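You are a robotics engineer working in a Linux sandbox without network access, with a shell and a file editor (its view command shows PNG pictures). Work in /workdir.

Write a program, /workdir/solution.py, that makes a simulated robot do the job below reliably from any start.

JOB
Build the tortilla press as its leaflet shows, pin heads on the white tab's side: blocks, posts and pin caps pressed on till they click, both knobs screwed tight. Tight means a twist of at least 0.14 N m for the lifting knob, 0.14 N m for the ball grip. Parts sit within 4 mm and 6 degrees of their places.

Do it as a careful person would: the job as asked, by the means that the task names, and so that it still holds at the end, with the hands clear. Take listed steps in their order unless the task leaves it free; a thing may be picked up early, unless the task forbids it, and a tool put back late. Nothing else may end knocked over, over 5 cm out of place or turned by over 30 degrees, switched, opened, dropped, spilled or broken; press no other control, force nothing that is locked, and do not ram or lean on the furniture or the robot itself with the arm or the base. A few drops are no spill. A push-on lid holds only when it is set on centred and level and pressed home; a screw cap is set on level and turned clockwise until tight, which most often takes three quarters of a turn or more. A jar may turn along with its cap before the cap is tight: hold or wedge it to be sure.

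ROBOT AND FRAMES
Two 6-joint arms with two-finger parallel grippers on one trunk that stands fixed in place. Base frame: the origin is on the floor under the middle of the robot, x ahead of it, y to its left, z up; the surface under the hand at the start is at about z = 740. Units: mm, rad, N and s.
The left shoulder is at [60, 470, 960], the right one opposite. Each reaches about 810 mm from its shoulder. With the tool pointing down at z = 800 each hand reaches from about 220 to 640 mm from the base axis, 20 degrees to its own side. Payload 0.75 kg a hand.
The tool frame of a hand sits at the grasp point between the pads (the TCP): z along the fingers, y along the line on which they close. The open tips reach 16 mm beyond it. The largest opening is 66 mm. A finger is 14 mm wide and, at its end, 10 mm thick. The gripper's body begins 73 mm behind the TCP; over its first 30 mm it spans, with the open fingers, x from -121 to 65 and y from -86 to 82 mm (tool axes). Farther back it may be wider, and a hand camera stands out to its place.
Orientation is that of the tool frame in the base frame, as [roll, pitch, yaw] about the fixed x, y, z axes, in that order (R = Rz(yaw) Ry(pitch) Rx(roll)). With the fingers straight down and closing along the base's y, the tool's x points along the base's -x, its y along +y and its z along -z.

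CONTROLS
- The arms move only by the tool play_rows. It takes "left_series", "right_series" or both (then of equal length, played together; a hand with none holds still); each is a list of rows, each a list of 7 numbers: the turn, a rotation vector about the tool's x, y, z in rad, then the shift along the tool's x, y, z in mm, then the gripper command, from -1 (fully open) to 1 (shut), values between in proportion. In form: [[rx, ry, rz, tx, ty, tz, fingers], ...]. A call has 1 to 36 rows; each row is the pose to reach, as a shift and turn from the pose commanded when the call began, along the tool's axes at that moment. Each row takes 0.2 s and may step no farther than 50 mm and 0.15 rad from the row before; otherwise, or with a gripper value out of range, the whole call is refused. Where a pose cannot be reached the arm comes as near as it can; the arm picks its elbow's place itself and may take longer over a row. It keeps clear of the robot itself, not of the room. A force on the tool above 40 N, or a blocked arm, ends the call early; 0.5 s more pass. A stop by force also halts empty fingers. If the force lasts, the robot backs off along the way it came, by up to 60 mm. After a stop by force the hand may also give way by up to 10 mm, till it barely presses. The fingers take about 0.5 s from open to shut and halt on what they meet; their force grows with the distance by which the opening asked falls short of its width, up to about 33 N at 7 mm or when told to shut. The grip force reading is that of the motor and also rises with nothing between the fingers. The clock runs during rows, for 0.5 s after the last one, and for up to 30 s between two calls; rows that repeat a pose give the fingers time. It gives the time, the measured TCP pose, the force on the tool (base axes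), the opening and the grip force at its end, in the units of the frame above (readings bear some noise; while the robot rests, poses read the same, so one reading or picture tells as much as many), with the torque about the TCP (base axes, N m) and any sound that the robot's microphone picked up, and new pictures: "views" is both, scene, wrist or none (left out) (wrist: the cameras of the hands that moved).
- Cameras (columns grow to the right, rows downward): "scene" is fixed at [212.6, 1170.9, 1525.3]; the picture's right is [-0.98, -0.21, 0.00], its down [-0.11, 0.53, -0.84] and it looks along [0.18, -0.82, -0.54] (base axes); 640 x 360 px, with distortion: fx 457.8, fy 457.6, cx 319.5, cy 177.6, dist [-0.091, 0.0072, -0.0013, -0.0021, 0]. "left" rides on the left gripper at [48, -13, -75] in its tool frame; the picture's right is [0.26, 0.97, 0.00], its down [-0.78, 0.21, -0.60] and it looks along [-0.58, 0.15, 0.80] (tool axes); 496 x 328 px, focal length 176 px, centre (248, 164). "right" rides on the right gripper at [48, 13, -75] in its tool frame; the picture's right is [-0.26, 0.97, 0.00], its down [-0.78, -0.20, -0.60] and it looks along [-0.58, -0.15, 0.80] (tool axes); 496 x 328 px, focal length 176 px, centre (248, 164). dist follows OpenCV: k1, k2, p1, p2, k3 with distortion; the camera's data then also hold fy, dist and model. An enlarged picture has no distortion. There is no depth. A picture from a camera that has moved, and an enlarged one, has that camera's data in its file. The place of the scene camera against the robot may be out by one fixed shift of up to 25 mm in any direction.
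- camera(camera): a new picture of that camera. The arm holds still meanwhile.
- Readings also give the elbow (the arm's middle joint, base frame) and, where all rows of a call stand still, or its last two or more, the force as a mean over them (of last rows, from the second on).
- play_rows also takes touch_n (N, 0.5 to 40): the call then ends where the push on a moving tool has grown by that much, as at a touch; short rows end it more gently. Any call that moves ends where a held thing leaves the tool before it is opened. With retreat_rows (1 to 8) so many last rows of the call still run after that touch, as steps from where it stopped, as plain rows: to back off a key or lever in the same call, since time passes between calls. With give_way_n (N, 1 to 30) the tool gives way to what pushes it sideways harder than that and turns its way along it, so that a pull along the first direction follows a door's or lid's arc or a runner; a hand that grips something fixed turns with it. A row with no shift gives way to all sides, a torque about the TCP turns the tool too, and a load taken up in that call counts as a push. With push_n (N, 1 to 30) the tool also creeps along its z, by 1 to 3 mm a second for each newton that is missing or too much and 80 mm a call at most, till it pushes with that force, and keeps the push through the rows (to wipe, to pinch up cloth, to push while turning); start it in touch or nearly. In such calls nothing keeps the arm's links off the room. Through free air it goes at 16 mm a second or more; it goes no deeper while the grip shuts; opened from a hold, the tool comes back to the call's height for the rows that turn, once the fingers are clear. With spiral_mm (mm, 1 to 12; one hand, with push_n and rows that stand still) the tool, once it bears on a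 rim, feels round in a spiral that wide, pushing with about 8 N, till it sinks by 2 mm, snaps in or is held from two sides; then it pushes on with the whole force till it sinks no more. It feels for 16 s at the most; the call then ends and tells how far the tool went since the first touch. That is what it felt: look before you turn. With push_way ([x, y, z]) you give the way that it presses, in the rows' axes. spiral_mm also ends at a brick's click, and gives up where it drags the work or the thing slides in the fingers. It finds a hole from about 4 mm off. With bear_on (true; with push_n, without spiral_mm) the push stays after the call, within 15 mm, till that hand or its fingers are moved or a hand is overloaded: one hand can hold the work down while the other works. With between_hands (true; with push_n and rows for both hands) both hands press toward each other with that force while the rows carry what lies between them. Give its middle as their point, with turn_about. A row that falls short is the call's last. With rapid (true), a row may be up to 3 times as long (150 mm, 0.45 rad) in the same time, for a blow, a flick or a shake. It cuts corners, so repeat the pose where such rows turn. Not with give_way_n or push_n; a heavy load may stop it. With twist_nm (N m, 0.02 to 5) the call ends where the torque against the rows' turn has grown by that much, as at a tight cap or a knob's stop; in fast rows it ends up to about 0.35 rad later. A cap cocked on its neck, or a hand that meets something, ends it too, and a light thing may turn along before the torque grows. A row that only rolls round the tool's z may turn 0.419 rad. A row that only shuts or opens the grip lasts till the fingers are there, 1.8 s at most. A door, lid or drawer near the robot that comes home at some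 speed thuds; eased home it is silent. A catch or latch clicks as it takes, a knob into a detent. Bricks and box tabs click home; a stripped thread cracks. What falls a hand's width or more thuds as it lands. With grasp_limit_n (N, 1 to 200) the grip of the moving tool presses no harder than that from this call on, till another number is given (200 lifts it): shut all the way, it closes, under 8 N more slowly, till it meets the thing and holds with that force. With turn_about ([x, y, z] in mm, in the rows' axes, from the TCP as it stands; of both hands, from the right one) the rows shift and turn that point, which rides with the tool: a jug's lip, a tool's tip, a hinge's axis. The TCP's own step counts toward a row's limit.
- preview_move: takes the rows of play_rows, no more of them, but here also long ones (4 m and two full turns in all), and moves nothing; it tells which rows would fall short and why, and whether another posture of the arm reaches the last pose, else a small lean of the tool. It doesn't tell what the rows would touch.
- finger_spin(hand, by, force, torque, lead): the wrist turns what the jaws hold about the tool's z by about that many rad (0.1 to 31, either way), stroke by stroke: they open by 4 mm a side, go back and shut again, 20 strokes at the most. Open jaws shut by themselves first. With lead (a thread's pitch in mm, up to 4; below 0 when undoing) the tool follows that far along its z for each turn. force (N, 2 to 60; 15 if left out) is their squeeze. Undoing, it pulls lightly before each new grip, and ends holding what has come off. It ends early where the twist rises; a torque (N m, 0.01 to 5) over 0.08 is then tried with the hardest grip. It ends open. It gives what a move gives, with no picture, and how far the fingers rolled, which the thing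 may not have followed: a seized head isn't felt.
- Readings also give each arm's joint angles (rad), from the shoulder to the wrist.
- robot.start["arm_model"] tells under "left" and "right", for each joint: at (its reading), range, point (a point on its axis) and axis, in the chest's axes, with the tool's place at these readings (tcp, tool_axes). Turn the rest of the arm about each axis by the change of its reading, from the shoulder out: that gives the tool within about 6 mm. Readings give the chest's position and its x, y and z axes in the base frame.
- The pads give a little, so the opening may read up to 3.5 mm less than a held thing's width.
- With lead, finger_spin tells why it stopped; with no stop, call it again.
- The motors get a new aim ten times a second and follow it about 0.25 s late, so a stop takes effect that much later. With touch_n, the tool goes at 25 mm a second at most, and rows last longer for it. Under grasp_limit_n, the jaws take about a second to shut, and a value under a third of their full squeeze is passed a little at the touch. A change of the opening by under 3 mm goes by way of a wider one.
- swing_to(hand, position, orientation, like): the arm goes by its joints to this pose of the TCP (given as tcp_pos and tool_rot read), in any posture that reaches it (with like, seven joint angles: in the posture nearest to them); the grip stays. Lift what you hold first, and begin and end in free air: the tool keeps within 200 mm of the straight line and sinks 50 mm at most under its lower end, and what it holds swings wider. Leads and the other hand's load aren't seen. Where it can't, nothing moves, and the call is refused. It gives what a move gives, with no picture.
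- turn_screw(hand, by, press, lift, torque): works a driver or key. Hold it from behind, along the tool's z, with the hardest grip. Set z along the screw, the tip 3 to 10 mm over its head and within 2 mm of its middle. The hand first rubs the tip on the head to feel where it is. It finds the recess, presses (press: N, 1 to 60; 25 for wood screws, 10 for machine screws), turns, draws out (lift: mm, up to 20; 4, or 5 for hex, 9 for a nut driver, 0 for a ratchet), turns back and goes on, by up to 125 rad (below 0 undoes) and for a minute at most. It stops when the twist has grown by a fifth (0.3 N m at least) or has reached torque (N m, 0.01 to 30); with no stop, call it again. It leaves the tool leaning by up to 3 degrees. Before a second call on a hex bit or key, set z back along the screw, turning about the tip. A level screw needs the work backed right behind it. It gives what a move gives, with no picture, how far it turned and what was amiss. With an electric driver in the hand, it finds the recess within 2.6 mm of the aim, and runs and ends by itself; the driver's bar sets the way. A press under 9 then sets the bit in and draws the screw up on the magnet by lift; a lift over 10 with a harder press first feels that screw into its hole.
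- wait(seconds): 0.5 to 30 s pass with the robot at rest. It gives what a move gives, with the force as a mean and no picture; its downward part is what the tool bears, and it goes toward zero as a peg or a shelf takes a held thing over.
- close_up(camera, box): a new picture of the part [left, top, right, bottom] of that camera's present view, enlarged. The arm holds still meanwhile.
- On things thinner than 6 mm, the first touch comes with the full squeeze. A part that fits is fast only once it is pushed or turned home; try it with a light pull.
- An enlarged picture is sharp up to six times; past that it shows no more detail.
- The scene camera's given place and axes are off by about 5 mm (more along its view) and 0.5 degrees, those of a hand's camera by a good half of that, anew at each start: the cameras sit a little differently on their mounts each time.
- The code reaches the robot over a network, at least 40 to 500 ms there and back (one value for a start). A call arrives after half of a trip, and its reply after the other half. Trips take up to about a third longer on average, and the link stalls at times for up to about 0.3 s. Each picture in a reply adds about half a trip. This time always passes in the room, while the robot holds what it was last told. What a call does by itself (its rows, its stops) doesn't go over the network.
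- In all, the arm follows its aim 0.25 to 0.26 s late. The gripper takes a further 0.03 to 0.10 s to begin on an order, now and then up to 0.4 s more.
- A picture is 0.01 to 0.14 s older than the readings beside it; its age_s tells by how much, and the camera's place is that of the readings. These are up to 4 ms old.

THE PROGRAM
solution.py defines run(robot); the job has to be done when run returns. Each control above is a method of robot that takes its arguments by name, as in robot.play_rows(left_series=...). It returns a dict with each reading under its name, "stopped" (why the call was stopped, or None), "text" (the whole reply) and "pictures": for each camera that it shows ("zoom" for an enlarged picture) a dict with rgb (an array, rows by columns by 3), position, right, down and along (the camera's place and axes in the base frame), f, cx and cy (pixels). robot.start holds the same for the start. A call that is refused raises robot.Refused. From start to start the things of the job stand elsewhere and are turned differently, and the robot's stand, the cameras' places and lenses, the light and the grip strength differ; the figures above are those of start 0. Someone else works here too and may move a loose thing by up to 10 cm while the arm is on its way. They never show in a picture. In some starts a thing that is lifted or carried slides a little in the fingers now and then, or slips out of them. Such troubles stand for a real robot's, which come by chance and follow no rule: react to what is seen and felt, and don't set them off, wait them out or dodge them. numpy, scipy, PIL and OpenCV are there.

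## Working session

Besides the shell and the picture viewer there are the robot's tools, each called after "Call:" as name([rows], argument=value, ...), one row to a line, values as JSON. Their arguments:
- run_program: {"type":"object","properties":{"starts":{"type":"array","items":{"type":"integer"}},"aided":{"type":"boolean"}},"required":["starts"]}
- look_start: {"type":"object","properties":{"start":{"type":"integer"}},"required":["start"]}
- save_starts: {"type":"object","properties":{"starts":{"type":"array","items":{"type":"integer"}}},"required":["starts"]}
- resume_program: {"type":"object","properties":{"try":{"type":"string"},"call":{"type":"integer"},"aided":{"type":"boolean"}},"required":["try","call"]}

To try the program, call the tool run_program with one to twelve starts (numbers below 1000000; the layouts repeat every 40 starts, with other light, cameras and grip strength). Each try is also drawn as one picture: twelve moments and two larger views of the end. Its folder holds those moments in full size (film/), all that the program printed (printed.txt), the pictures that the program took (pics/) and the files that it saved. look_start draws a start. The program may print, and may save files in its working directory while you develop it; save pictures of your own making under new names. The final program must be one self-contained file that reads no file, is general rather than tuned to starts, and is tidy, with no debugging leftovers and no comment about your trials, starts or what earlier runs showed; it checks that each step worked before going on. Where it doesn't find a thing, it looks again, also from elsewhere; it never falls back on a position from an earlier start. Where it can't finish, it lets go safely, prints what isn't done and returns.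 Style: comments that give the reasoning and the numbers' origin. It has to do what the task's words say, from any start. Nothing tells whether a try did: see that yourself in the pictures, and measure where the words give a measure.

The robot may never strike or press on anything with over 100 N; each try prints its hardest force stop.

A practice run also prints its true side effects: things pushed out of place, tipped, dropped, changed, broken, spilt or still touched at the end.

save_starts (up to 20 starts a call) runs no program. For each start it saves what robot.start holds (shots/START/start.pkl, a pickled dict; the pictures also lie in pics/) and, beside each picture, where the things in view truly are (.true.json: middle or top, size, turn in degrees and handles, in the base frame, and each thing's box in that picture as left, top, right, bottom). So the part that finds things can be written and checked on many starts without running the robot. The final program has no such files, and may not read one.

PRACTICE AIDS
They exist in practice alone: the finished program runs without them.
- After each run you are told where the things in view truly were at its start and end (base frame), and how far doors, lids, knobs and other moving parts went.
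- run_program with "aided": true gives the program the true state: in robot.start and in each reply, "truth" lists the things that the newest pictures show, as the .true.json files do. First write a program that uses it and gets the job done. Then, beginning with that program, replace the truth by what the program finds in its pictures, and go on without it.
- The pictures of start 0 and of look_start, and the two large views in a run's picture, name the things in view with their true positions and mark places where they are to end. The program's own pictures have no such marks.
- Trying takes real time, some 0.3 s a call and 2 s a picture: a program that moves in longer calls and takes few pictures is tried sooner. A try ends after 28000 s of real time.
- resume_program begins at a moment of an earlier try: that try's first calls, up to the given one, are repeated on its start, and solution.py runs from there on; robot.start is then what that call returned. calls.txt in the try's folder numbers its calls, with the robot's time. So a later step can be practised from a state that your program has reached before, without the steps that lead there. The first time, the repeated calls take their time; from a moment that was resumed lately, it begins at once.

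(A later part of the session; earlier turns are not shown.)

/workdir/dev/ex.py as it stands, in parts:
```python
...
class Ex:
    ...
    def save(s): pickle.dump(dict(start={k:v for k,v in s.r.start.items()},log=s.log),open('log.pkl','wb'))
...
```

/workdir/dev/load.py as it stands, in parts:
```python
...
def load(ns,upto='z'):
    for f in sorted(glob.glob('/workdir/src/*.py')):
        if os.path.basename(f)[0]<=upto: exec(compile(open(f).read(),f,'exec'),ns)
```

View /workdir/runs/044_start33/film.png

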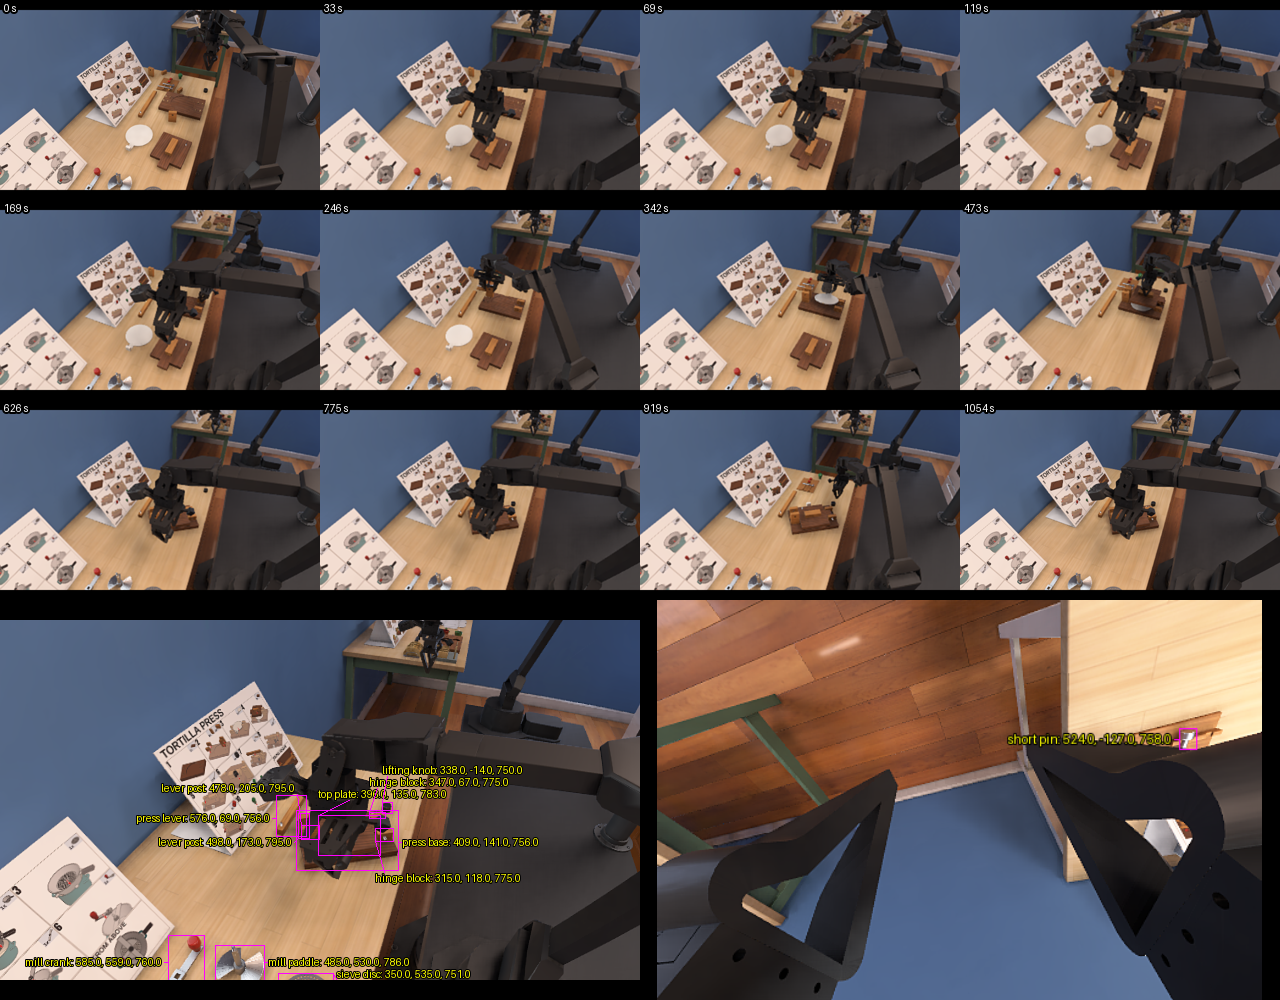

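```bash
cd /workdir; cat > /tmp/e044.txt <<'E'
30: press base middle [396.0, 97.0, 756.0], turned -54.0 degrees; pressing disc middle [382.0, 87.0, 770.0], turned -54.0 degrees; top plate middle [386.0, 110.0, 783.0], turned -54.0 degrees; press lever middle [388.0, 107.0, 818.0], turned -54.0 degrees; long pin middle [341.0, 171.0, 772.0], turned 127.0 degrees; short pin middle [448.0, 22.0, 811.0], turned 126.0 degrees; hinge block middle [317.0, 154.0, 775.0], turned 126.0 degrees; hinge block middle [366.0, 189.0, 775.0], turned 126.0 degrees; lever post middle [434.0, 12.0, 795.0], turned 126.0 degrees; lever post middle [465.0, 34.0, 795.0], turned -54.0 degrees; pin cap middle [477.0, 44.0, 811.0], turned 126.0 degrees; pin cap middle [379.0, 199.0, 772.0], turned 127.0 degrees; lifting knob middle [377.0, 34.0, 792.0], turned 20.0 degrees; ball grip middle [331.0, 186.0, 842.0], turned -122.0 degrees
31: press base middle [408.0, 123.0, 756.0], turned -25.0 degrees; pressing disc middle [402.0, 107.0, 770.0], turned -25.0 degrees; top plate middle [395.0, 129.0, 783.0], turned -25.0 degrees; press lever middle [400.0, 127.0, 818.0], turned -24.0 degrees; long pin middle [325.0, 160.0, 772.0], turned 155.0 degrees; short pin middle [492.0, 84.0, 811.0], turned 155.0 degrees; hinge block middle [312.0, 134.0, 775.0], turned -24.0 degrees; hinge block middle [337.0, 189.0, 775.0], turned 157.0 degrees; lever post middle [500.0, 102.0, 795.0], turned -25.0 degrees; lever post middle [484.0, 68.0, 795.0], turned -25.0 degrees; pin cap middle [508.0, 117.0, 811.0], turned 155.0 degrees; pin cap middle [345.0, 203.0, 772.0], turned 155.0 degrees; lifting knob middle [424.0, 58.0, 792.0], turned -121.0 degrees; ball grip middle [311.0, 166.0, 841.0], turned 35.0 degrees
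32: press base middle [342.0, 48.0, 756.0], turned -93.0 degrees; pressing disc middle [327.0, 50.0, 770.0], turned -92.0 degrees; top plate middle [344.0, 65.0, 783.0], turned -93.0 degrees; press lever middle [343.0, 60.0, 818.0], turned -93.0 degrees; long pin middle [346.0, 140.0, 772.0], turned 87.0 degrees; short pin middle [335.0, -42.0, 811.0], turned 87.0 degrees; hinge block middle [317.0, 142.0, 775.0], turned -93.0 degrees; hinge block middle [377.0, 139.0, 775.0], turned -93.0 degrees; lever post middle [318.0, -42.0, 795.0], turned 87.0 degrees; lever post middle [356.0, -45.0, 795.0], turned 87.0 degrees; pin cap middle [371.0, -45.0, 811.0], turned 87.0 degrees; pin cap middle [394.0, 138.0, 772.0], turned 87.0 degrees; lifting knob middle [289.0, 11.0, 792.0], turned -117.0 degrees; ball grip middle [348.0, 158.0, 842.0], turned -79.0 degrees
34: press base middle [414.0, 115.0, 756.0], turned -40.0 degrees; pressing disc middle [404.0, 103.0, 770.0], turned -41.0 degrees; top plate middle [402.0, 125.0, 783.0], turned -39.0 degrees; press lever middle [406.0, 123.0, 818.0], turned -40.0 degrees; long pin middle [342.0, 173.0, 772.0], turned 141.0 degrees; short pin middle [483.0, 55.0, 811.0], turned 139.0 degrees; hinge block middle [324.0, 151.0, 775.0], turned 140.0 degrees; hinge block middle [362.0, 197.0, 775.0], turned -40.0 degrees; lever post middle [472.0, 41.0, 795.0], turned 140.0 degrees; lever post middle [496.0, 70.0, 795.0], turned -40.0 degrees; pin cap middle [507.0, 83.0, 811.0], turned 139.0 degrees; pin cap middle [372.0, 210.0, 772.0], turned 141.0 degrees; lifting knob middle [413.0, 50.0, 792.0], turned 107.0 degrees; ball grip middle [331.0, 185.0, 842.0], turned -13.0 degrees
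35: press base middle [405.0, 142.0, 756.0], turned -30.0 degrees; pressing disc middle [398.0, 129.0, 770.0], turned -31.0 degrees; top plate middle [392.0, 150.0, 783.0], turned -31.0 degrees; press lever middle [398.0, 147.0, 818.0], turned -31.0 degrees; long pin middle [326.0, 187.0, 772.0], turned 150.0 degrees; hinge block middle [311.0, 163.0, 775.0], turned 150.0 degrees; hinge block middle [341.0, 214.0, 775.0], turned -31.0 degrees; lever post middle [494.0, 112.0, 795.0], turned -30.0 degrees; lever post middle [475.0, 79.0, 795.0], turned 149.0 degrees; pin cap middle [503.0, 125.0, 811.0], turned 149.0 degrees; pin cap middle [349.0, 229.0, 772.0], turned 150.0 degrees; lifting knob middle [414.0, 77.0, 792.0], turned 100.0 degrees; ball grip middle [315.0, 198.0, 842.0], turned 176.0 degrees
36: press base middle [380.0, 64.0, 756.0], turned -72.0 degrees; pressing disc middle [366.0, 61.0, 770.0], turned -72.0 degrees; top plate middle [374.0, 80.0, 783.0], turned -72.0 degrees; press lever middle [376.0, 76.0, 818.0], turned -72.0 degrees; long pin middle [350.0, 152.0, 772.0], turned 109.0 degrees; short pin middle [408.0, -22.0, 811.0], turned 108.0 degrees; hinge block middle [380.0, 161.0, 775.0], turned -71.0 degrees; hinge block middle [323.0, 142.0, 775.0], turned 108.0 degrees; lever post middle [428.0, -17.0, 795.0], turned -71.0 degrees; lever post middle [391.0, -29.0, 795.0], turned -72.0 degrees; pin cap middle [442.0, -11.0, 811.0], turned 108.0 degrees; pin cap middle [395.0, 167.0, 772.0], turned 109.0 degrees; lifting knob middle [342.0, 11.0, 792.0], turned 86.0 degrees; ball grip middle [345.0, 168.0, 842.0], turned 162.0 degrees
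37: press base middle [425.0, 161.0, 756.0], turned -35.0 degrees; pressing disc middle [417.0, 149.0, 770.0], turned -36.0 degrees; top plate middle [413.0, 170.0, 783.0], turned -36.0 degrees; press lever middle [417.0, 167.0, 818.0], turned -36.0 degrees; long pin middle [349.0, 213.0, 772.0], turned 145.0 degrees; short pin middle [499.0, 107.0, 811.0], turned 144.0 degrees; hinge block middle [333.0, 190.0, 775.0], turned -35.0 degrees; hinge block middle [367.0, 239.0, 775.0], turned -35.0 degrees; lever post middle [489.0, 92.0, 795.0], turned 145.0 degrees; lever post middle [511.0, 123.0, 795.0], turned 145.0 degrees; pin cap middle [520.0, 136.0, 811.0], turned 144.0 degrees; pin cap middle [376.0, 252.0, 772.0], turned 145.0 degrees; lifting knob middle [428.0, 95.0, 792.0], turned -31.0 degrees; ball grip middle [337.0, 224.0, 842.0], turned -40.0 degrees
38: press base middle [352.0, 5.0, 756.0], turned 95.0 degrees; pressing disc middle [371.0, 7.0, 770.0], turned 94.0 degrees; top plate middle [352.0, -9.0, 783.0], turned 95.0 degrees; press lever middle [352.0, -3.0, 818.0], turned 95.0 degrees; long pin middle [361.0, -85.0, 772.0], turned -85.0 degrees; short pin middle [346.0, 98.0, 811.0], turned -85.0 degrees; hinge block middle [389.0, -84.0, 775.0], turned 95.0 degrees; hinge block middle [330.0, -89.0, 775.0], turned -85.0 degrees; lever post middle [364.0, 99.0, 795.0], turned -85.0 degrees; lever post middle [326.0, 96.0, 795.0], turned 95.0 degrees; pin cap middle [314.0, -89.0, 772.0], turned -85.0 degrees; pin cap middle [310.0, 95.0, 811.0], turned -85.0 degrees; lifting knob middle [399.0, 51.0, 792.0], turned -31.0 degrees; ball grip middle [360.0, -101.0, 841.0], turned 123.0 degrees
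39: press base middle [426.0, 174.0, 756.0], turned -32.0 degrees; pressing disc middle [418.0, 160.0, 770.0], turned -32.0 degrees; top plate middle [413.0, 183.0, 783.0], turned -32.0 degrees; press lever middle [418.0, 179.0, 818.0], turned -32.0 degrees; long pin middle [347.0, 222.0, 772.0], turned 148.0 degrees; short pin middle [503.0, 123.0, 811.0], turned 148.0 degrees; hinge block middle [332.0, 198.0, 775.0], turned -32.0 degrees; hinge block middle [364.0, 249.0, 775.0], turned 148.0 degrees; lever post middle [494.0, 109.0, 795.0], turned -32.0 degrees; lever post middle [514.0, 141.0, 795.0], turned 148.0 degrees; pin cap middle [523.0, 154.0, 811.0], turned 148.0 degrees; pin cap middle [372.0, 262.0, 772.0], turned 148.0 degrees; lifting knob middle [433.0, 109.0, 792.0], turned 143.0 degrees; ball grip middle [336.0, 231.0, 842.0], turned -132.0 degrees
E
python3 dev/check.py < /tmp/e044.txt; sed -n 1,3p runs/044_start33/calls.txt | cut -c1-200; awk 'NR>440' runs/044_start33/calls.txt | cut -c1-110 | head -120
```

```text
30 parts 13/13 worst 2.4 mm 1 deg | press lever [-2.3 -0.6  0. ] 0deg; pin cap [-1.5 -1.1  0. ] 0deg; ball grip [-2.4 -0.3  0. ] 0deg
31 parts 13/13 worst 2.3 mm 2 deg | ball grip [ 1.7 -1.2 -1. ] 0deg
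32 parts 13/13 worst 2.4 mm 1 deg | short pin [-1.8 -1.   0. ] 0deg; ball grip [-2.4 -0.1  0. ] 0deg
34 parts 13/13 worst 1.8 mm 1 deg | 
35 parts 12/13 worst 3.3 mm 1 deg | press lever [1.9 0.8 0. ] -1deg; ball grip [1.8 2.8 0. ] 0deg
36 parts 13/13 worst 2.4 mm 1 deg | pressing disc [-1.6  1.8  0. ] 0deg; press lever [-2.1 -0.   0. ] 0deg; lifting knob [-1.7 -0.9  0. ] 0deg; ball grip [-1.9 -0.4  0. ] 0deg
37 parts 13/13 worst 1.6 mm 1 deg | 
38 parts 13/13 worst 3.1 mm 1 deg | pressing disc [ 0.5 -3.1  0. ] -1deg; top plate [1.7 1.1 0. ] 0deg; press lever [2.5 0.6 0. ] 0deg; long pin [ 1.6 -0.9  0. ] 0deg; lifting knob [2.2 1.4 0. ] 0deg; ball grip [ 1.5  0.3 -1. ] 0deg
39 parts 13/13 worst 1.3 mm 0 deg | 
1 3.3 s play_rows
2 5.3 s play_rows
3 5.5 s close_up
441 654.1 s play_rows
442 655.8 s play_rows
443 656.0 s close_up
444 657.7 s play_rows
445 657.9 s close_up
446 659.5 s play_rows
447 659.7 s close_up
448 661.4 s play_rows
449 661.7 s close_up
450 663.6 s play_rows
451 663.8 s close_up
452 665.7 s play_rows
453 665.9 s close_up
454 667.9 s play_rows
455 668.1 s close_up
456 669.8 s play_rows
457 670.0 s close_up
458 671.7 s play_rows
459 672.0 s close_up
460 673.5 s play_rows
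461 675.8 s play_rows
462 680.7 s play_rows
463 684.9 s play_rows
464 685.1 s close_up
465 685.5 s close_up
466 688.1 s play_rows
467 688.3 s close_up
468 690.8 s play_rows
469 692.7 s play_rows
470 694.2 s play_rows
471 695.7 s play_rows
472 697.4 s play_rows
473 699.5 s play_rows
474 701.3 s play_rows
475 701.5 s close_up
476 701.9 s close_up
477 703.9 s play_rows
478 704.1 s close_up
479 706.6 s play_rows
480 706.8 s close_up
481 709.4 s play_rows
482 711.3 s play_rows
483 713.0 s play_rows
484 715.1 s play_rows
485 716.8 s play_rows
486 717.0 s close_up
487 717.4 s close_up
488 719.7 s play_rows
489 719.9 s close_up
490 720.3 s close_up
491 724.3 s play_rows
492 727.4 s play_rows
493 727.6 s close_up
494 730.1 s play_rows
495 730.3 s close_up
496 732.8 s play_rows
497 734.5 s play_rows
498 735.8 s play_rows
499 737.7 s play_rows
500 738.0 s close_up
501 741.2 s play_rows
502 741.5 s close_up
503 744.0 s play_rows
504 745.7 s play_rows
505 747.0 s play_rows
506 749.3 s play_rows
507 749.5 s close_up
508 754.4 s play_rows
509 758.6 s play_rows
510 758.9 s close_up
511 759.2 s close_up
512 762.0 s play_rows
513 765.9 s play_rows
514 770.0 s play_rows
515 770.2 s close_up
516 774.6 s play_rows
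517 777.3 s play_rows
518 777.5 s close_up
519 777.9 s close_up
520 778.4 s close_up
521 787.0 s play_rows
522 787.2 s close_up
523 787.6 s close_up
524 790.4 s play_rows
525 796.8 s play_rows
526 800.7 s play_rows
527 801.0 s close_up
528 805.3 s play_rows
529 808.0 s play_rows
530 808.2 s close_up
531 808.6 s close_up
532 809.1 s close_up
533 813.4 s play_rows
534 813.6 s close_up
535 814.1 s close_up
536 816.8 s play_rows
537 820.8 s play_rows
538 824.7 s play_rows
539 824.9 s close_up
540 829.3 s play_rows
541 832.0 s play_rows
542 832.2 s close_up
543 832.6 s close_up
544 833.1 s close_up
545 837.9 s play_rows
546 838.1 s close_up
547 838.5 s close_up
548 841.2 s play_rows
549 845.2 s play_rows
550 849.1 s play_rows
551 849.3 s close_up
552 853.7 s play_rows
553 856.4 s play_rows
554 856.6 s close_up
555 857.0 s close_up
556 857.5 s close_up
557 865.8 s play_rows
558 866.0 s close_up
559 866.4 s close_up
560 869.1 s play_rows
```

```bash
cd /workdir; cat src/i_find.py; grep -n "not where it was" src/*.py
```

```text
# ----------------------------------------------------------------------------------------------
# Finding things anywhere on the table
# ----------------------------------------------------------------------------------------------
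# The kit, from large to small: what is found hides its colours from the search for the next.
KIT = ["base", "plate", "disc", "rest", "lever", "post", "post", "block", "block", "ball", "knob"]
# The rest has a groove for each pin and a hollow for each cap.
ON_REST = [("long pin", (-51, -33, 18)), ("short pin", (-17, -33, 18)), ("cap", (17, -7.5, 17)), ("cap", (51, -7.5, 17))]
# Where the cameras are aimed, from the table's corner. A picture shows a band of about 250 x 600 mm.
STATIONS = [(100, 140), (320, 140), (320, 360), (320, 630), (100, 630), (135, 360)]


class Ground:
    """The colours that a camera sees, drawn as a map of the table's plane with 1 mm to a cell.
    Beyond it lie the floor and the neighbouring kit."""
    SIZE = (532, 788)

    def __init__(self, arm, pictures):
        self.eye, self.corner = arm.eye[:3, 3], arm.corner.copy()
        cells = np.stack(np.mgrid[:self.SIZE[0], :self.SIZE[1]], -1) + self.corner
        seen = apply(inv(arm.eye), np.dstack([cells, np.full(self.SIZE, TABLE)]))
        self.open, self.looks = np.zeros(self.SIZE, bool), {look: np.zeros(self.SIZE, np.float32) for look in LOOKS}
        for picture in pictures:
            pixels = picture.project(seen)
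            inside = picture.inside(pixels) & (seen[..., 2] > 0)
            self.open |= inside
            for look, image in self.looks.items():
                image[inside] = picture.sample(picture.looks(look), pixels)[inside]
        # The fingers are grown by 4 mm, since their shape is only known well near the tips.
        coarse = apply(arm.mount.value, seen[::4, ::4].reshape(-1, 3))
        hidden = Shape(finger_pieces(arm.gap), margin=4).hides(coarse, arm.mount.value[:3, 3])
        self.open &= ~np.kron(hidden.reshape(seen[::4, ::4].shape[:2]), np.ones((4, 4), bool))

    def shadows(self, shape, pose):
        """The outline of each piece on the map (as column, row) and its colour, the lowest first."""
        found = []
        for piece in shape.pieces:
            corners = apply(pose, piece.corners)
            flat = self.eye + (corners - self.eye) * (self.eye[2] - TABLE) / (self.eye[2] - corners[:, 2:])
            outline = cv2.convexHull(np.float32(flat[:, :2] - self.corner))[:, 0, ::-1]
            found.append((corners[:, 2].max(), outline, piece.radius, piece.colour or "steel"))
        return [entry[1:] for entry in sorted(found, key=lambda entry: entry[0])]

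    def evidence(self, look, things):
        """From -1 to 1: how far each cell speaks for a new piece of that look. A part may have
        fallen onto the press, so that only takes away its own colours."""
        taken = np.uint8(~self.open)
        for thing in things:
            for outline, _, colour in self.shadows(thing.shape, thing.pose):
                if thing.root.kind != "base" or set(LOOKS[colour]) & set(LOOKS[look]) or look == "wood":
                    cv2.fillConvexPoly(taken, np.int32(outline), 1)
        return (2 * self.looks[look] - 1) * (cv2.dilate(taken, np.ones((7, 7))) == 0)

    def stands(self, cell, lay, shape, things):
        """Where a thing stands whose middle shows at a cell: on the press's plate or deck, or on the table."""
        middle, sight = apply(lay, shape.middle), np.r_[cell + self.corner, TABLE] - self.eye
        for level in (FEET + DECK + 20, FEET + DECK, 0):
            point = self.eye + sight * (middle[2] + level - self.eye[2]) / sight[2]
            under = np.array([[*point[:2], TABLE + level - 3]])
            if not level or shape.reach < 120 and any(thing.shape.distance(apply(inv(thing.pose), under)) < 0 for thing in things
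                                                      if thing.kind in ("base", "plate")):
                return point - middle

    def proposals(self, shape, lays, period, things):
        """Places where a shape covers its own colours and has others round it, the best first, each
        with the poses that suit it. The outline is tried in all turns round the thickest patches of
        its colour. The score is 1.5 at best; a part that is half hidden still gets 0.55."""
        cell = int(np.clip(shape.reach / 20, 1, 4))
        half, slack = int((1.6 * shape.reach + 8) / cell), int((0.4 * shape.reach + 10) / cell)
        main, maps = shape.pieces[0].colour or "steel", {}
        for look in {piece.colour or "steel" for piece in shape.pieces}:
            small = cv2.resize(self.evidence(look, things), None, fx=1 / cell, fy=1 / cell, interpolation=cv2.INTER_AREA)
            maps[look] = np.pad(small, half + slack)
        heat = cv2.GaussianBlur(np.maximum(maps[main], 0), (0, 0), 0.4 * shape.reach / cell)
        heat, found = np.ascontiguousarray(heat[half + slack:-half - slack, half + slack:-half - slack]), []
        for _ in range(6):
            row, column = np.unravel_index(np.argmax(heat), heat.shape)
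            if heat[row, column] < 0.04:
                break
            cv2.circle(heat, (int(column), int(row)), int(1.5 * slack), 0, -1)
            seed, size = cell * np.array([row, column]), 2 * (half + slack) + 1
            for lay in lays:
                place, tries = self.stands(seed, lay, shape, things), []
                upright = abs(lay[2, 2]) > 0.9
                for yaw in np.arange(0, period if upright else 2 * np.pi, min(10 / shape.reach, 0.3)):
                    pose = moved(turn(yaw * Z) @ lay, place)
                    score = sum(cv2.matchTemplate(maps[look][row:row + size, column:column + size], weights, cv2.TM_CCORR)
                                for look, weights in self.template(shape, pose, seed, cell, half, main).items())
                    best = np.unravel_index(np.argmax(score), score.shape)
                    scale = 1 - (apply(pose, shape.middle)[2] - TABLE) / (self.eye[2] - TABLE)
                    tries.append((score[best], moved(pose, np.r_[scale * cell * (np.array(best) - slack), 0])))
                found += [entry for entry in tries if entry[0] > 0.55]
        places = []
        for _, pose in sorted(found, key=lambda entry: -entry[0]):
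            poses = next((poses for poses in places
                          if np.linalg.norm(apply(pose, shape.middle) - apply(poses[0], shape.middle)) < shape.reach / 2), None)
            if poses is None:
                places.append([pose])
            elif all(np.linalg.norm(rotvec(inv(other) @ pose)) > (0.5 if period <= np.pi else 1.0) for other in poses):
                poses.append(pose)
        return places

    def template(self, shape, pose, seed, cell, half, main):
        """Weights by look: they add up to 1 inside the outline, and to -0.5 in a band round it."""
        labels, looks = np.zeros((2 * half + 1,) * 2, np.uint8), [None, main]
        for outline, radius, colour in self.shadows(shape, pose):
            looks += [colour] * (colour not in looks)
            outline = np.int32(16 * ((outline - seed[::-1]) / cell + half))
            cv2.fillConvexPoly(labels, outline, looks.index(colour), shift=4)
        band = (cv2.dilate(labels, np.ones((2 * (5 // cell) + 3,) * 2)) > 0) & (labels == 0)
        weights = {look: np.float32((labels == k) / np.count_nonzero(labels)) for k, look in enumerate(looks) if k}
        weights[main] -= np.float32(band / (2 * band.sum()))
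        return weights


class Finder:
    def __init__(self, world):
        self.world = world
        self.missing = [Thing(world.belief, kind, np.eye(4), np.eye(6)) for kind in KIT]
        self.riders = [Thing(world.belief, kind, shift(*place) @ ACROSS, spread_of([0.7, 0.7, 1.5], [1.5, 1, 0.1]))
                       for kind, place in ON_REST]
        for part in self.riders:
            part.holder = self.missing[KIT.index("rest")]
        self.base, self.hints = self.missing[0], {}
        # The arms that have seen their own fingers, and whether both have seen the base.
        self.ready, self.agreed = [], False
        # The way the base last faced, once there is something on it that may hide its tab and dowels.
        self.facing = None

    def survey(self):
        """The base is large and its edges are straight, so it tells each camera how it is tilted.
        That comes first; then the table's edges can be measured, and the small parts placed."""
        world, (left, right) = self.world, self.world.arms
        for y in (130, 280, -20):
            if self.base in self.missing and world.overlook((390, y, TABLE), 330, [left]):
                self.get_ready(left)
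                self.find_corner(left)
                self.scan(left, [self.base])
        if self.base in self.missing:
            raise Trouble("the base can't be found")
        if right not in self.ready:
            self.find_corner(left)
            self.scan(left, self.missing)
        if not self.agreed:
            near_end = np.r_[world.corner + (110, 170), TABLE]
            self.take_bearings(right, [near_end + share * (self.base.middle - near_end) for share in (0.5, 1, 0)])
            self.agreed = True
        # A picture may end before the table does, or dark parts may hide its edge. Both put the corner
        # too far in, so the camera follows it outwards till it stays put.
        for _ in range(4):
            corner = world.corner.copy()
            if world.overlook((*corner + (90, 170), TABLE), 330, [right]):
                world.see(right, self.base)
                self.scan(right, self.missing)
                self.find_corner(right)
                world.corner[0] = min(world.corner[0], corner[0])
            if (corner - world.corner).max() < 25:
                break
        self.search()

    def take_bearings(self, arm, targets):
        """A camera's first look at the base may be 40 mm off, where the grain and the wrong row of dowels
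        give it a support of up to 0.7. So the search starts from all round, and only a full fit counts."""
        world, base = self.world, self.base
        for target in targets:
            if world.overlook(target, 330, [arm]):
                self.get_ready(arm)
                guesses = [(moved(base.pose, step), world.expect(arm, base)[2]) for step in (0 * X, *ring(25, 6)[1:])]
                _, fit = world.best_of(arm, base, base.shape, world.frame_up(arm, base), guesses)
                if fit.support > 0.76 and fit.details > 0.5 and world.see(arm, base, start=arm.eye @ fit.pose):
                    return
        raise Trouble(f"the {arm.side} camera doesn't find the base", lost=base)

    def get_ready(self, arm):
        if arm not in self.ready:
            arm.tint = table_tint(arm.shoot().rgb)
            self.world.find_fingers(arm)
            self.ready.append(arm)

    def find_corner(self, arm):
        """The table's corner is where the quarter plane begins that holds most of the table's colour
        and least of others. The parts hide much of the table, so other colours count for less."""
        picture, cells = arm.shoot(), np.stack(np.mgrid[560:120:-3, 400:-420:-3], -1)
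        seen = apply(inv(arm.eye), np.dstack([cells, np.full(cells.shape[:2], TABLE)]))
        pixels = picture.project(seen)
        votes = (picture.sample(picture.looks("table"), pixels) - 0.25) * picture.inside(pixels) * (seen[..., 2] > 0)
        votes *= picture.sample(picture.looks("black"), pixels) < 0.5
        best = np.argmax(votes.cumsum(0).cumsum(1))
        self.world.corner[:] = cells.reshape(-1, 2)[best]

    def lose(self, thing):
        """A thing is not where it was; it takes along what rides on it."""
        thing.ride_on(None)
        self.riders += [part for part in self.world.things if part.root is thing and part is not thing]
        self.world.things = [other for other in self.world.things if other.root is not thing]
        self.missing.append(thing)
        self.hints[thing], thing.strayed = thing.middle, True
        if thing is self.base and any(part.root is thing for part in self.riders):
            self.facing = thing.pose[:3, 0]

    def search(self, fallen=False):
        """Looks for all that is missing: where it was last or nearly seen, then all over the table,
        then from other sides, and at last for parts that lie askew."""
        world = self.world
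        for count, (heading, step) in enumerate([(0, 0), (50, 45), (-50, -45)]):
            places = [(self.hints[thing][:2], 260, heading + more)
                      for thing in self.missing if thing in self.hints for more in (0, 90)]
            places += [(world.corner + station + (step / 2, step), 330, heading) for station in STATIONS]
            for place, distance, turned in places:
                arm = self.missing and world.overlook((*place, TABLE), distance, world.arms, turned)
                if arm:
                    self.scan(arm, self.missing, fallen or count > 0, count > 1)
        if self.missing:
            raise Trouble("can't find the " + ", ".join(thing.kind for thing in self.missing))

    def outfit(self, thing):
        """A thing's shape with all that rides on it."""
        shape = thing.shape
        for part in self.riders:
            if part.root is thing:
                shape = shape.joined(part.shape, inv(thing.pose) @ part.pose)
        return shape

    def scan(self, arm, things, fallen=False, leaning=False):
        """Looks for some things from where the hand is."""
        pictures = [arm.enlarge(np.array([left * arm.lens.width, 0]), 0.5) for left in (0, 0.25, 0.5)] if things else []
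        ground, failed = None, set()
        for thing in list(things):
            if thing.kind in failed:
                continue
            # Each find tells more of where the camera is, so the map is drawn anew.
            ground, shape = ground or Ground(arm, pictures), self.outfit(thing)
            period = 0.01 if thing.kind in ROUND else np.pi if thing.kind in UPRIGHTS else 2 * np.pi
            places = ground.proposals(shape, LAYS[thing.kind][:None if fallen else 1], period, self.world.things)
            if thing is self.base and self.facing is not None:
                places = [[pose if pose[:3, 0] @ self.facing > 0 else pose @ HALF_TURN for pose in poses] for poses in places]
            if any(self.confirm(arm, thing, shape, poses[:6 if fallen else 3], leaning) for poses in places[:3]):
                ground = None
            else:
                failed.add(thing.kind)

    def confirm(self, arm, thing, shape, poses, leaning):
        """Takes a close look at one place, where a thing may lie in any of these poses. Colours
        hardly tell one end from the other, so its dowels, stud or tab have to. A plain box needs
        more support, since the floor's boards and the leaflet's lines give it some."""
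        # Plate and lever may lie askew on the base, so the base is told by its own edges.
        riders = [part for part in self.riders if part.root is thing]
        shape, hiding = (thing.shape, riders) if thing is self.base else (shape, [])
        world, guesses, middle = self.world, [], shift(*shape.middle)

        def put(pose, shifts):
            thing.place.reset(pose, 0 * np.eye(6))
            thing.loosen([shifts, shifts, 6 if leaning else 0.5], [10, 10, 6] if leaning else [0.3, 0.3, 5])

        for pose in poses:
            put(pose, 4)
            guesses.append((pose, world.expect(arm, thing)[2]))
        tipped = [k for k, pose in enumerate(poses) if not lies_well(thing.kind, pose)]
        k, fit = world.best_of(arm, thing, shape, arm.shoot(apply(poses[0], shape.corners), 14), guesses, hiding, tipped)
        plain, pose = thing.kind in UPRIGHTS, arm.eye @ fit.pose
        # The leaflet has pictures of the parts. It stands behind them, about 500 mm from the table's edge.
        inward = apply(pose, shape.middle)[:2] - world.corner
        if fit.support < least_support(thing) or inward.min() < 3 or inward[0] > 510:
            return False
        self.hints[thing] = apply(pose, shape.pieces[0].middle)
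        known = thing.kind in ROUND or hiding and fit.support > 0.75
        if fit.support < 0.68 if plain else fit.details < 0.35 and not known:
            return False
        # It lies flat on what it lies on; what the picture says otherwise is an error of the arm.
        step = difference(poses[k] @ middle, pose @ middle)
        level = frame(rot(step[5] * Z) @ poses[k][:3, :3], apply(poses[k], shape.middle) + step[:3] * [1, 1, 0])
        put(level @ inv(middle), 15)
        world.things += [thing] + riders
        if not world.see(arm, thing, start=pose):
            del world.things[-1 - len(riders):]
            return False
        self.missing.remove(thing)
        self.riders = [part for part in self.riders if part not in riders]
        return True
src/h_skills.py:67:        raise Trouble(f"the {part.kind} is not where it was", lost=part)
src/h_skills.py:254:        raise Trouble(f"the {host.kind} is not where it was", lost=host)
src/i_find.py:191:        """A thing is not where it was; it takes along what rides on it."""
src/k_job.py:125:                    raise Trouble(f"the {part.kind} is not where it was", lost=part)
```

```bash
cd /workdir; sed -n 1,135p src/h_skills.py; sed -n 60,175p src/k_job.py
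```

```text
# ----------------------------------------------------------------------------------------------
# Handling the parts
# ----------------------------------------------------------------------------------------------
TWIST = 0.26     # 0.14 N m is asked for; the reading includes up to 0.07 N m of the wrist's friction
SQUEEZE = 10.0   # in N, on the press while it is slid
DRAG = 6.0       # in N: it slides under about that much; its feet stand 110 mm from its middle


class Fitting:
    """A held part on its way into a seat on a host. It meets the host lead_in mm before it is home,
    with its nose (a point of its own). inward is the way in, in the seat's axes."""

    def __init__(self, arm, host, seat, lead_in, nose=(0, 0, 0), inward=-Z):
        self.arm, self.part, self.host, self.seat = arm, arm.held, host, seat
        self.lead_in, self.own_nose, self.inward, self.aside = lead_in, np.array(nose, float), inward, np.zeros(2)
        arm.fitting = self

    @property
    def way(self):
        return (self.host.pose @ self.seat)[:3, :3] @ self.inward

    @property
    def nose(self):
        return apply(self.part.place.value, self.own_nose)

    def tool(self, short):
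        return self.host.pose @ self.seat @ shift(*(np.r_[self.aside, 0] - short * self.inward)) @ inv(self.part.place.value)

    def miss(self):
        return apply(inv(self.host.pose @ self.seat) @ self.part.pose, self.own_nose) - self.own_nose

    def short(self):
        return -self.miss() @ self.inward


def lay(part, pose):
    """The plate, the lever or the disc lies level in its seat, within some mm of a pose on the press."""
    seat = HINGED[part.kind].seat if part.kind in HINGED else DISC_SEAT
    off = inv(seat) @ pose
    part.place.reset(seat @ frame(rot(yaw_of(off) * Z), (*off[:2, 3], 0)), spread_of([2, 2, 0.2], [0.1, 0.1, 1.5]))


def shake(part):
    """The plate or the lever may have swung round its hole."""
    part.place.loosen(carried(spread_of([1, 0.7, 0], [0, 0, 2.5]), shift(*-HINGED[part.kind].hole)))


class Hands:
    def __init__(self, world):
        self.world, self.planner = world, Planner(world)

    def go(self, arm, goal, alone=True):
        if alone:
            self.world.park(self.world.other(arm))
        self.world.travel(arm, goal)

    def rise(self, arm, height=50):
        arm.glide(arm.raised(arm.pose, arm.pose[2, 3] + height))

    def spot(self, arm, part):
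        for shifts, degrees in ((0, 0), (3, 3)):
            part.loosen([shifts, shifts, 0], [0, 0, degrees])
            if self.world.see(arm, part):
                if part.kind in UPRIGHTS and part.strayed and self.world.reverses(arm, part):
                    raise Trouble(f"the {part.kind} lies the other way round")
                return
        raise Trouble(f"the {part.kind} is not where it was", lost=part)

    # Taking and leaving
    def come_down(self, arm, guide, tool, opening, width):
        """Brings the open fingers down round something of a width. The tool's pose is given in the
        frame of a thing that the camera goes by."""
        def above(lift):
            return moved(guide.pose @ tool, lift * Z)

        look = self.see_work if guide.kind == "base" else self.spot
        arm.opening = opening
        self.go(arm, above(55))
        if guide.holder:
            self.see_work(arm, guide.holder)
        look(arm, guide)
        # The fingertips wait above all that they might brush while the hand is lined up.
        narrow, obstacles = hand(round(max(width - 12, 0))), self.world.obstacles()
        clear = next((lift for lift in range(15, 55, 4) if gap_between(narrow, above(lift), obstacles, 5) >= 5), 55)
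        arm.close_in(above(clear), -Z, 3.0)
        look(arm, guide)
        arm.close_in(above(clear), -Z, 1.2)
        arm.glide(above(0))

    def straddle(self, part, take):
        """Gives the tool's pose in the part's frame."""
        hold = inv(part.pose) @ take.pose @ take.grip.pose
        self.come_down(take.arm, part, hold, take.grip.opening, take.grip.width)
        return hold

    def grasp(self, part, take):
        """Shuts the fingers on a part where it stands."""
        arm, grip, hold = take.arm, take.grip, self.straddle(part, take)
        arm.set_fingers(0, grasp_limit_n=200)
        if not -4.5 < arm.gap - grip.width < 2:
            raise Trouble(f"the fingers missed the {part.kind}", lost=part)
        arm.held, arm.hold, arm.taken_from = part, hold @ inv(grip.pose) @ grip.square.pose, part.holder
        part.ride_on(arm)
        if grip is not grip.square:
            part.place.reset(inv(arm.hold), carried(spread_of(2, 2), inv(arm.hold @ shift(z=PINCH))))
        # The pads centre the part and square it to their faces.
        at_pads = arm.hold @ shift(z=PINCH)
        part.place.loosen(carried(spread_of([0.7, 3, 0.5], [5, 2, 8]), inv(at_pads)))
        pose, rates = part.place.value @ at_pads, carry(at_pads) @ part.place.rates
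        self.world.belief.observe(rates[[1, 3, 5]], own_difference(pose, shift(z=PINCH))[[1, 3, 5]], [0.3, 0.8 * DEG, 0.8 * DEG])

    def pick(self, part, take):
        self.grasp(part, take)
        take.arm.load, take.arm.fitting = part, None
        self.rise(take.arm, 30)
        self.check_load(take.arm)

    def see_load(self, arm):
        """Parts slide along the pads and swing between them, now and then by much."""
        world, part, pads = self.world, arm.held, shift(z=PINCH)

        def slack(shifts, degrees):
            spread = carried(spread_of([shifts, 0.1, shifts], [0.2, degrees, 0.2]), inv(pads) @ part.place.value)
            # The lever is carried level, so it doesn't slide lengthwise, and its ends hardly show.
            scale = np.r_[0.1 if part.kind == "lever" else 1, np.ones(5)]
            return spread * np.outer(scale, scale)

        if part.kind == "ball" and arm.fitting:
            part.place.loosen(carried(spread_of(0, [6, 6, 0]), shift(z=-BALL)))
        for shifts, degrees in ((0.5, 1.5), (4, 10)):
            part.place.loosen(slack(shifts, degrees))
            if world.see(arm, part):
                return True
        down = -arm.pose[2, :3] * [1, 0, 1]
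        places = [shift(*drop * down) @ pads @ turn(degrees * DEG * Y) @ inv(pads) @ inv(arm.hold)
                if arm.load:
                    self.hands.set_down(arm, self.planner.aside(arm, []))
                self.world.park(arm)
            except Exception as trouble:
                print(f"clearing the {arm.side} hand: {trouble}")

    def survey(self):
        self.finder.survey()
        self.surveyed = True

    # Getting over troubles
    def recover(self):
        """Frees both hands and finds out where everything is now."""
        world, hands = self.world, self.hands
        for arm in world.arms:
            hands.withdraw(arm)
        for arm in world.arms:
            if arm.load:
                hands.see_load(arm)
                # What isn't where it was may be anywhere within 100 mm.
                hands.set_down(arm, self.planner.aside(arm, [(thing.middle, thing.shape.reach + 100) for thing in self.lost]))
        while self.lost:
            thing = self.lost[0]
            if thing in world.things and not self.pinned(thing) and not self.look_again(thing):
                self.fast.discard(thing)
                self.caps = {kind: cap for kind, cap in self.caps.items() if cap is not thing}
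                self.finder.lose(thing)
            self.lost.pop(0)
        if self.surveyed:
            self.finder.search(fallen=True)
            self.review()
        self.upset = False

    def look_again(self, thing):
        """Whether a thing shows near its old place from some other side. What was dropped may lie
        any way, and is searched for anew."""
        lowest = apply(thing.pose, thing.shape.corners)[:, 2].min()
        for heading in (0, 110, -110) if thing.holder or lowest < TABLE + 5 else ():
            arm = self.world.overlook(thing.middle, 130 + thing.shape.reach, self.world.arms, heading)
            thing.loosen([3, 3, 1], [0.5, 0.5, 3])
            if arm and thing.holder:
                self.hands.see_work(arm, thing.holder, touched=True)
            if arm and self.world.see(arm, thing):
                return True
            if not thing.holder:
                break
        return False

    def review(self):
        """Looks at the press from above: at how plate and lever lie on it, and whether a pin that has
        no cap yet has crept out."""
        self.mount()
        arm = self.world.overlook(self.base.middle + 30 * Z, 240, self.world.arms)
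        if arm is None:
            raise Trouble("no camera gets above the press")
        self.hands.see_work(arm, self.base, touched=True)
        for part in filter(None, map(self.fitted, HINGED)):
            # One that is pinned and doesn't show is taken to be askew.
            for pose in [part.place.value] + [HINGED[part.kind].seat @ swung(part.kind, degrees) for degrees in (0, 3)]:
                lay(part, pose)
                shake(part)
                if self.world.see(arm, part):
                    break
            else:
                if not self.pinned(part):
                    raise Trouble(f"the {part.kind} is not where it was", lost=part)
        for pin in [pin for pin in self.fast if pin.kind in PIN_LENGTH and pin.kind not in self.caps]:
            if self.gap_at_head(arm, pin) > 4:
                self.fast.remove(pin)
        return arm

    def gap_at_head(self, arm, pin):
        """How far a pin on the press is from home; nan if it doesn't show anywhere along its holes."""
        world, seat, slack = self.world, PIN_SEATS[pin.kind], spread_of([0.5, 0.3, 4], [0.4, 0.5, 0.1])
        places = [seat @ shift(0, 0.8, -gap) for gap in range(1, 50, 8)]

        def found_near(place):
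            """A few edges fit anywhere, also where the head would be sunk in the wood."""
            pin.place.reset(place, slack)
            return world.see(arm, pin) and (inv(seat) @ pin.place.value)[2, 3] < 2.5

        if not found_near(places[0]):
            pin.place.reset(places[0], slack)
            poses = [self.base.pose @ place for place in places]
            picture = arm.shoot(np.vstack([apply(pose, pin.shape.corners) for pose in poses]), 5)
            _, fit = world.best_of(arm, pin, pin.shape, picture, [(pose, world.expect(arm, pin)[2]) for pose in poses])
            along = (inv(poses[0]) @ arm.eye @ fit.pose)[2, 3]
            if fit.support < least_support(pin) or not found_near(places[0] @ shift(z=along)):
                pin.place.reset(places[0], slack)
                return np.nan
        return -(inv(seat) @ pin.place.value)[2, 3]

    def clicks_short(self):
        return self.link.clicks < len(self.uprights) + len(self.caps)

    def mount(self):
        """Blocks and posts count as pieces of the base and help to find it, unless one may be loose."""
        parts, self.base.shape = list(self.uprights.values()), SHAPES["base"]
        self.world.things = [thing for thing in self.world.things if thing not in parts] + parts * self.clicks_short()
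        for part in parts * (not self.clicks_short()):
            self.base.shape = self.base.shape.joined(part.shape, part.place.value)

    def press_again(self):
        """Presses on posts and blocks till what has popped loose is back, or at the end on each of them,
        since the microphone can miss a pop. The posts come first: a knock has most leverage on them."""
        hands, world, link, popped = self.hands, self.world, self.link, self.clicks_short()
        for k in (1 + popped) * sorted(self.uprights, reverse=True):
            part, seat, arm = self.uprights[k], self.uprights[k].place.value, self.review()
            part.place.reset(seat, spread_of([0.5, 0.5, 3], [2, 6, 2]))
            if popped and not (self.pinned(part) or world.see(arm, part)) and world.in_sight(arm, part) > 120:
                del self.uprights[k]
                part.ride_on(None)
                raise Trouble(f"a {part.kind} has come off", lost=part)
            part.place.reset(seat, 0 * np.eye(6))
            try:
                prod = self.planner.prod(part, part.pose, world.arms)
```

```bash
cd /workdir; python3 - <<'E'
import glob,json,numpy as np
from PIL import Image,ImageDraw
fs=[f for f in sorted(glob.glob('runs/044_start33/pics/*.png')) if 495<=int(f.split('/')[-1][:3])<=556]
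print(len(fs))
W=Image.new('RGB',(6*300,((len(fs)+5)//6)*230))
for i,f in enumerate(fs):
    im=Image.open(f).convert('RGB'); im.thumbnail((298,228)); d=ImageDraw.Draw(im); d.text((2,2),f.split('/')[-1],fill=(255,255,0))
    W.paste(im,((i%6)*300,(i//6)*230))
    j=json.load(open(f[:-4]+'.json'))
    print(f[-12:],np.round(j['position']),np.round(j['along'],2),round(j['f']))
W.save('/tmp/m33.png')
E
```

```text
22
497_zoom.png [423. -75. 833.] [-0.35  0.79 -0.5 ] 350
499_zoom.png [420. -70. 832.] [-0.36  0.79 -0.5 ] 332
501_zoom.png [414. -60. 833.] [-0.35  0.79 -0.5 ] 312
503_zoom.png [409. -51. 832.] [-0.36  0.79 -0.5 ] 294
505_zoom.png [403. -42. 832.] [-0.35  0.79 -0.5 ] 293
507_zoom.png [401. -38. 832.] [-0.36  0.79 -0.5 ] 291
509_zoom.png [398. -35. 833.] [-0.36  0.79 -0.5 ] 293
514_zoom.png [311.  24. 894.] [ 0.54 -0.18 -0.82] 248
515_zoom.png [311.  24. 894.] [ 0.54 -0.18 -0.82] 233
517_zoom.png [332.  22. 865.] [ 0.55 -0.17 -0.82] 252
526_zoom.png [320.  39. 924.] [ 0.54 -0.19 -0.82] 261
527_zoom.png [320.  39. 924.] [ 0.54 -0.19 -0.82] 668
529_zoom.png [327.  39. 895.] [ 0.55 -0.18 -0.82] 247
531_zoom.png [326.  38. 865.] [ 0.55 -0.18 -0.82] 396
537_zoom.png [325.  42. 923.] [ 0.54 -0.18 -0.82] 261
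538_zoom.png [325.  42. 924.] [ 0.54 -0.18 -0.82] 655
540_zoom.png [ 356.  144. 1052.] [ 0.55  0.07 -0.83] 335
541_zoom.png [ 356.  144. 1052.] [ 0.55  0.07 -0.83] 397
544_zoom.png [ 292. -115.  890.] [ 0.01 -0.62 -0.78] 709
546_zoom.png [ 295. -112.  855.] [ 0.01 -0.61 -0.79] 576
552_zoom.png [ 290. -116.  864.] [ 0.01 -0.62 -0.78] 494
554_zoom.png [290.  -4. 862.] [ 0.58 -0.18 -0.79] 496
```

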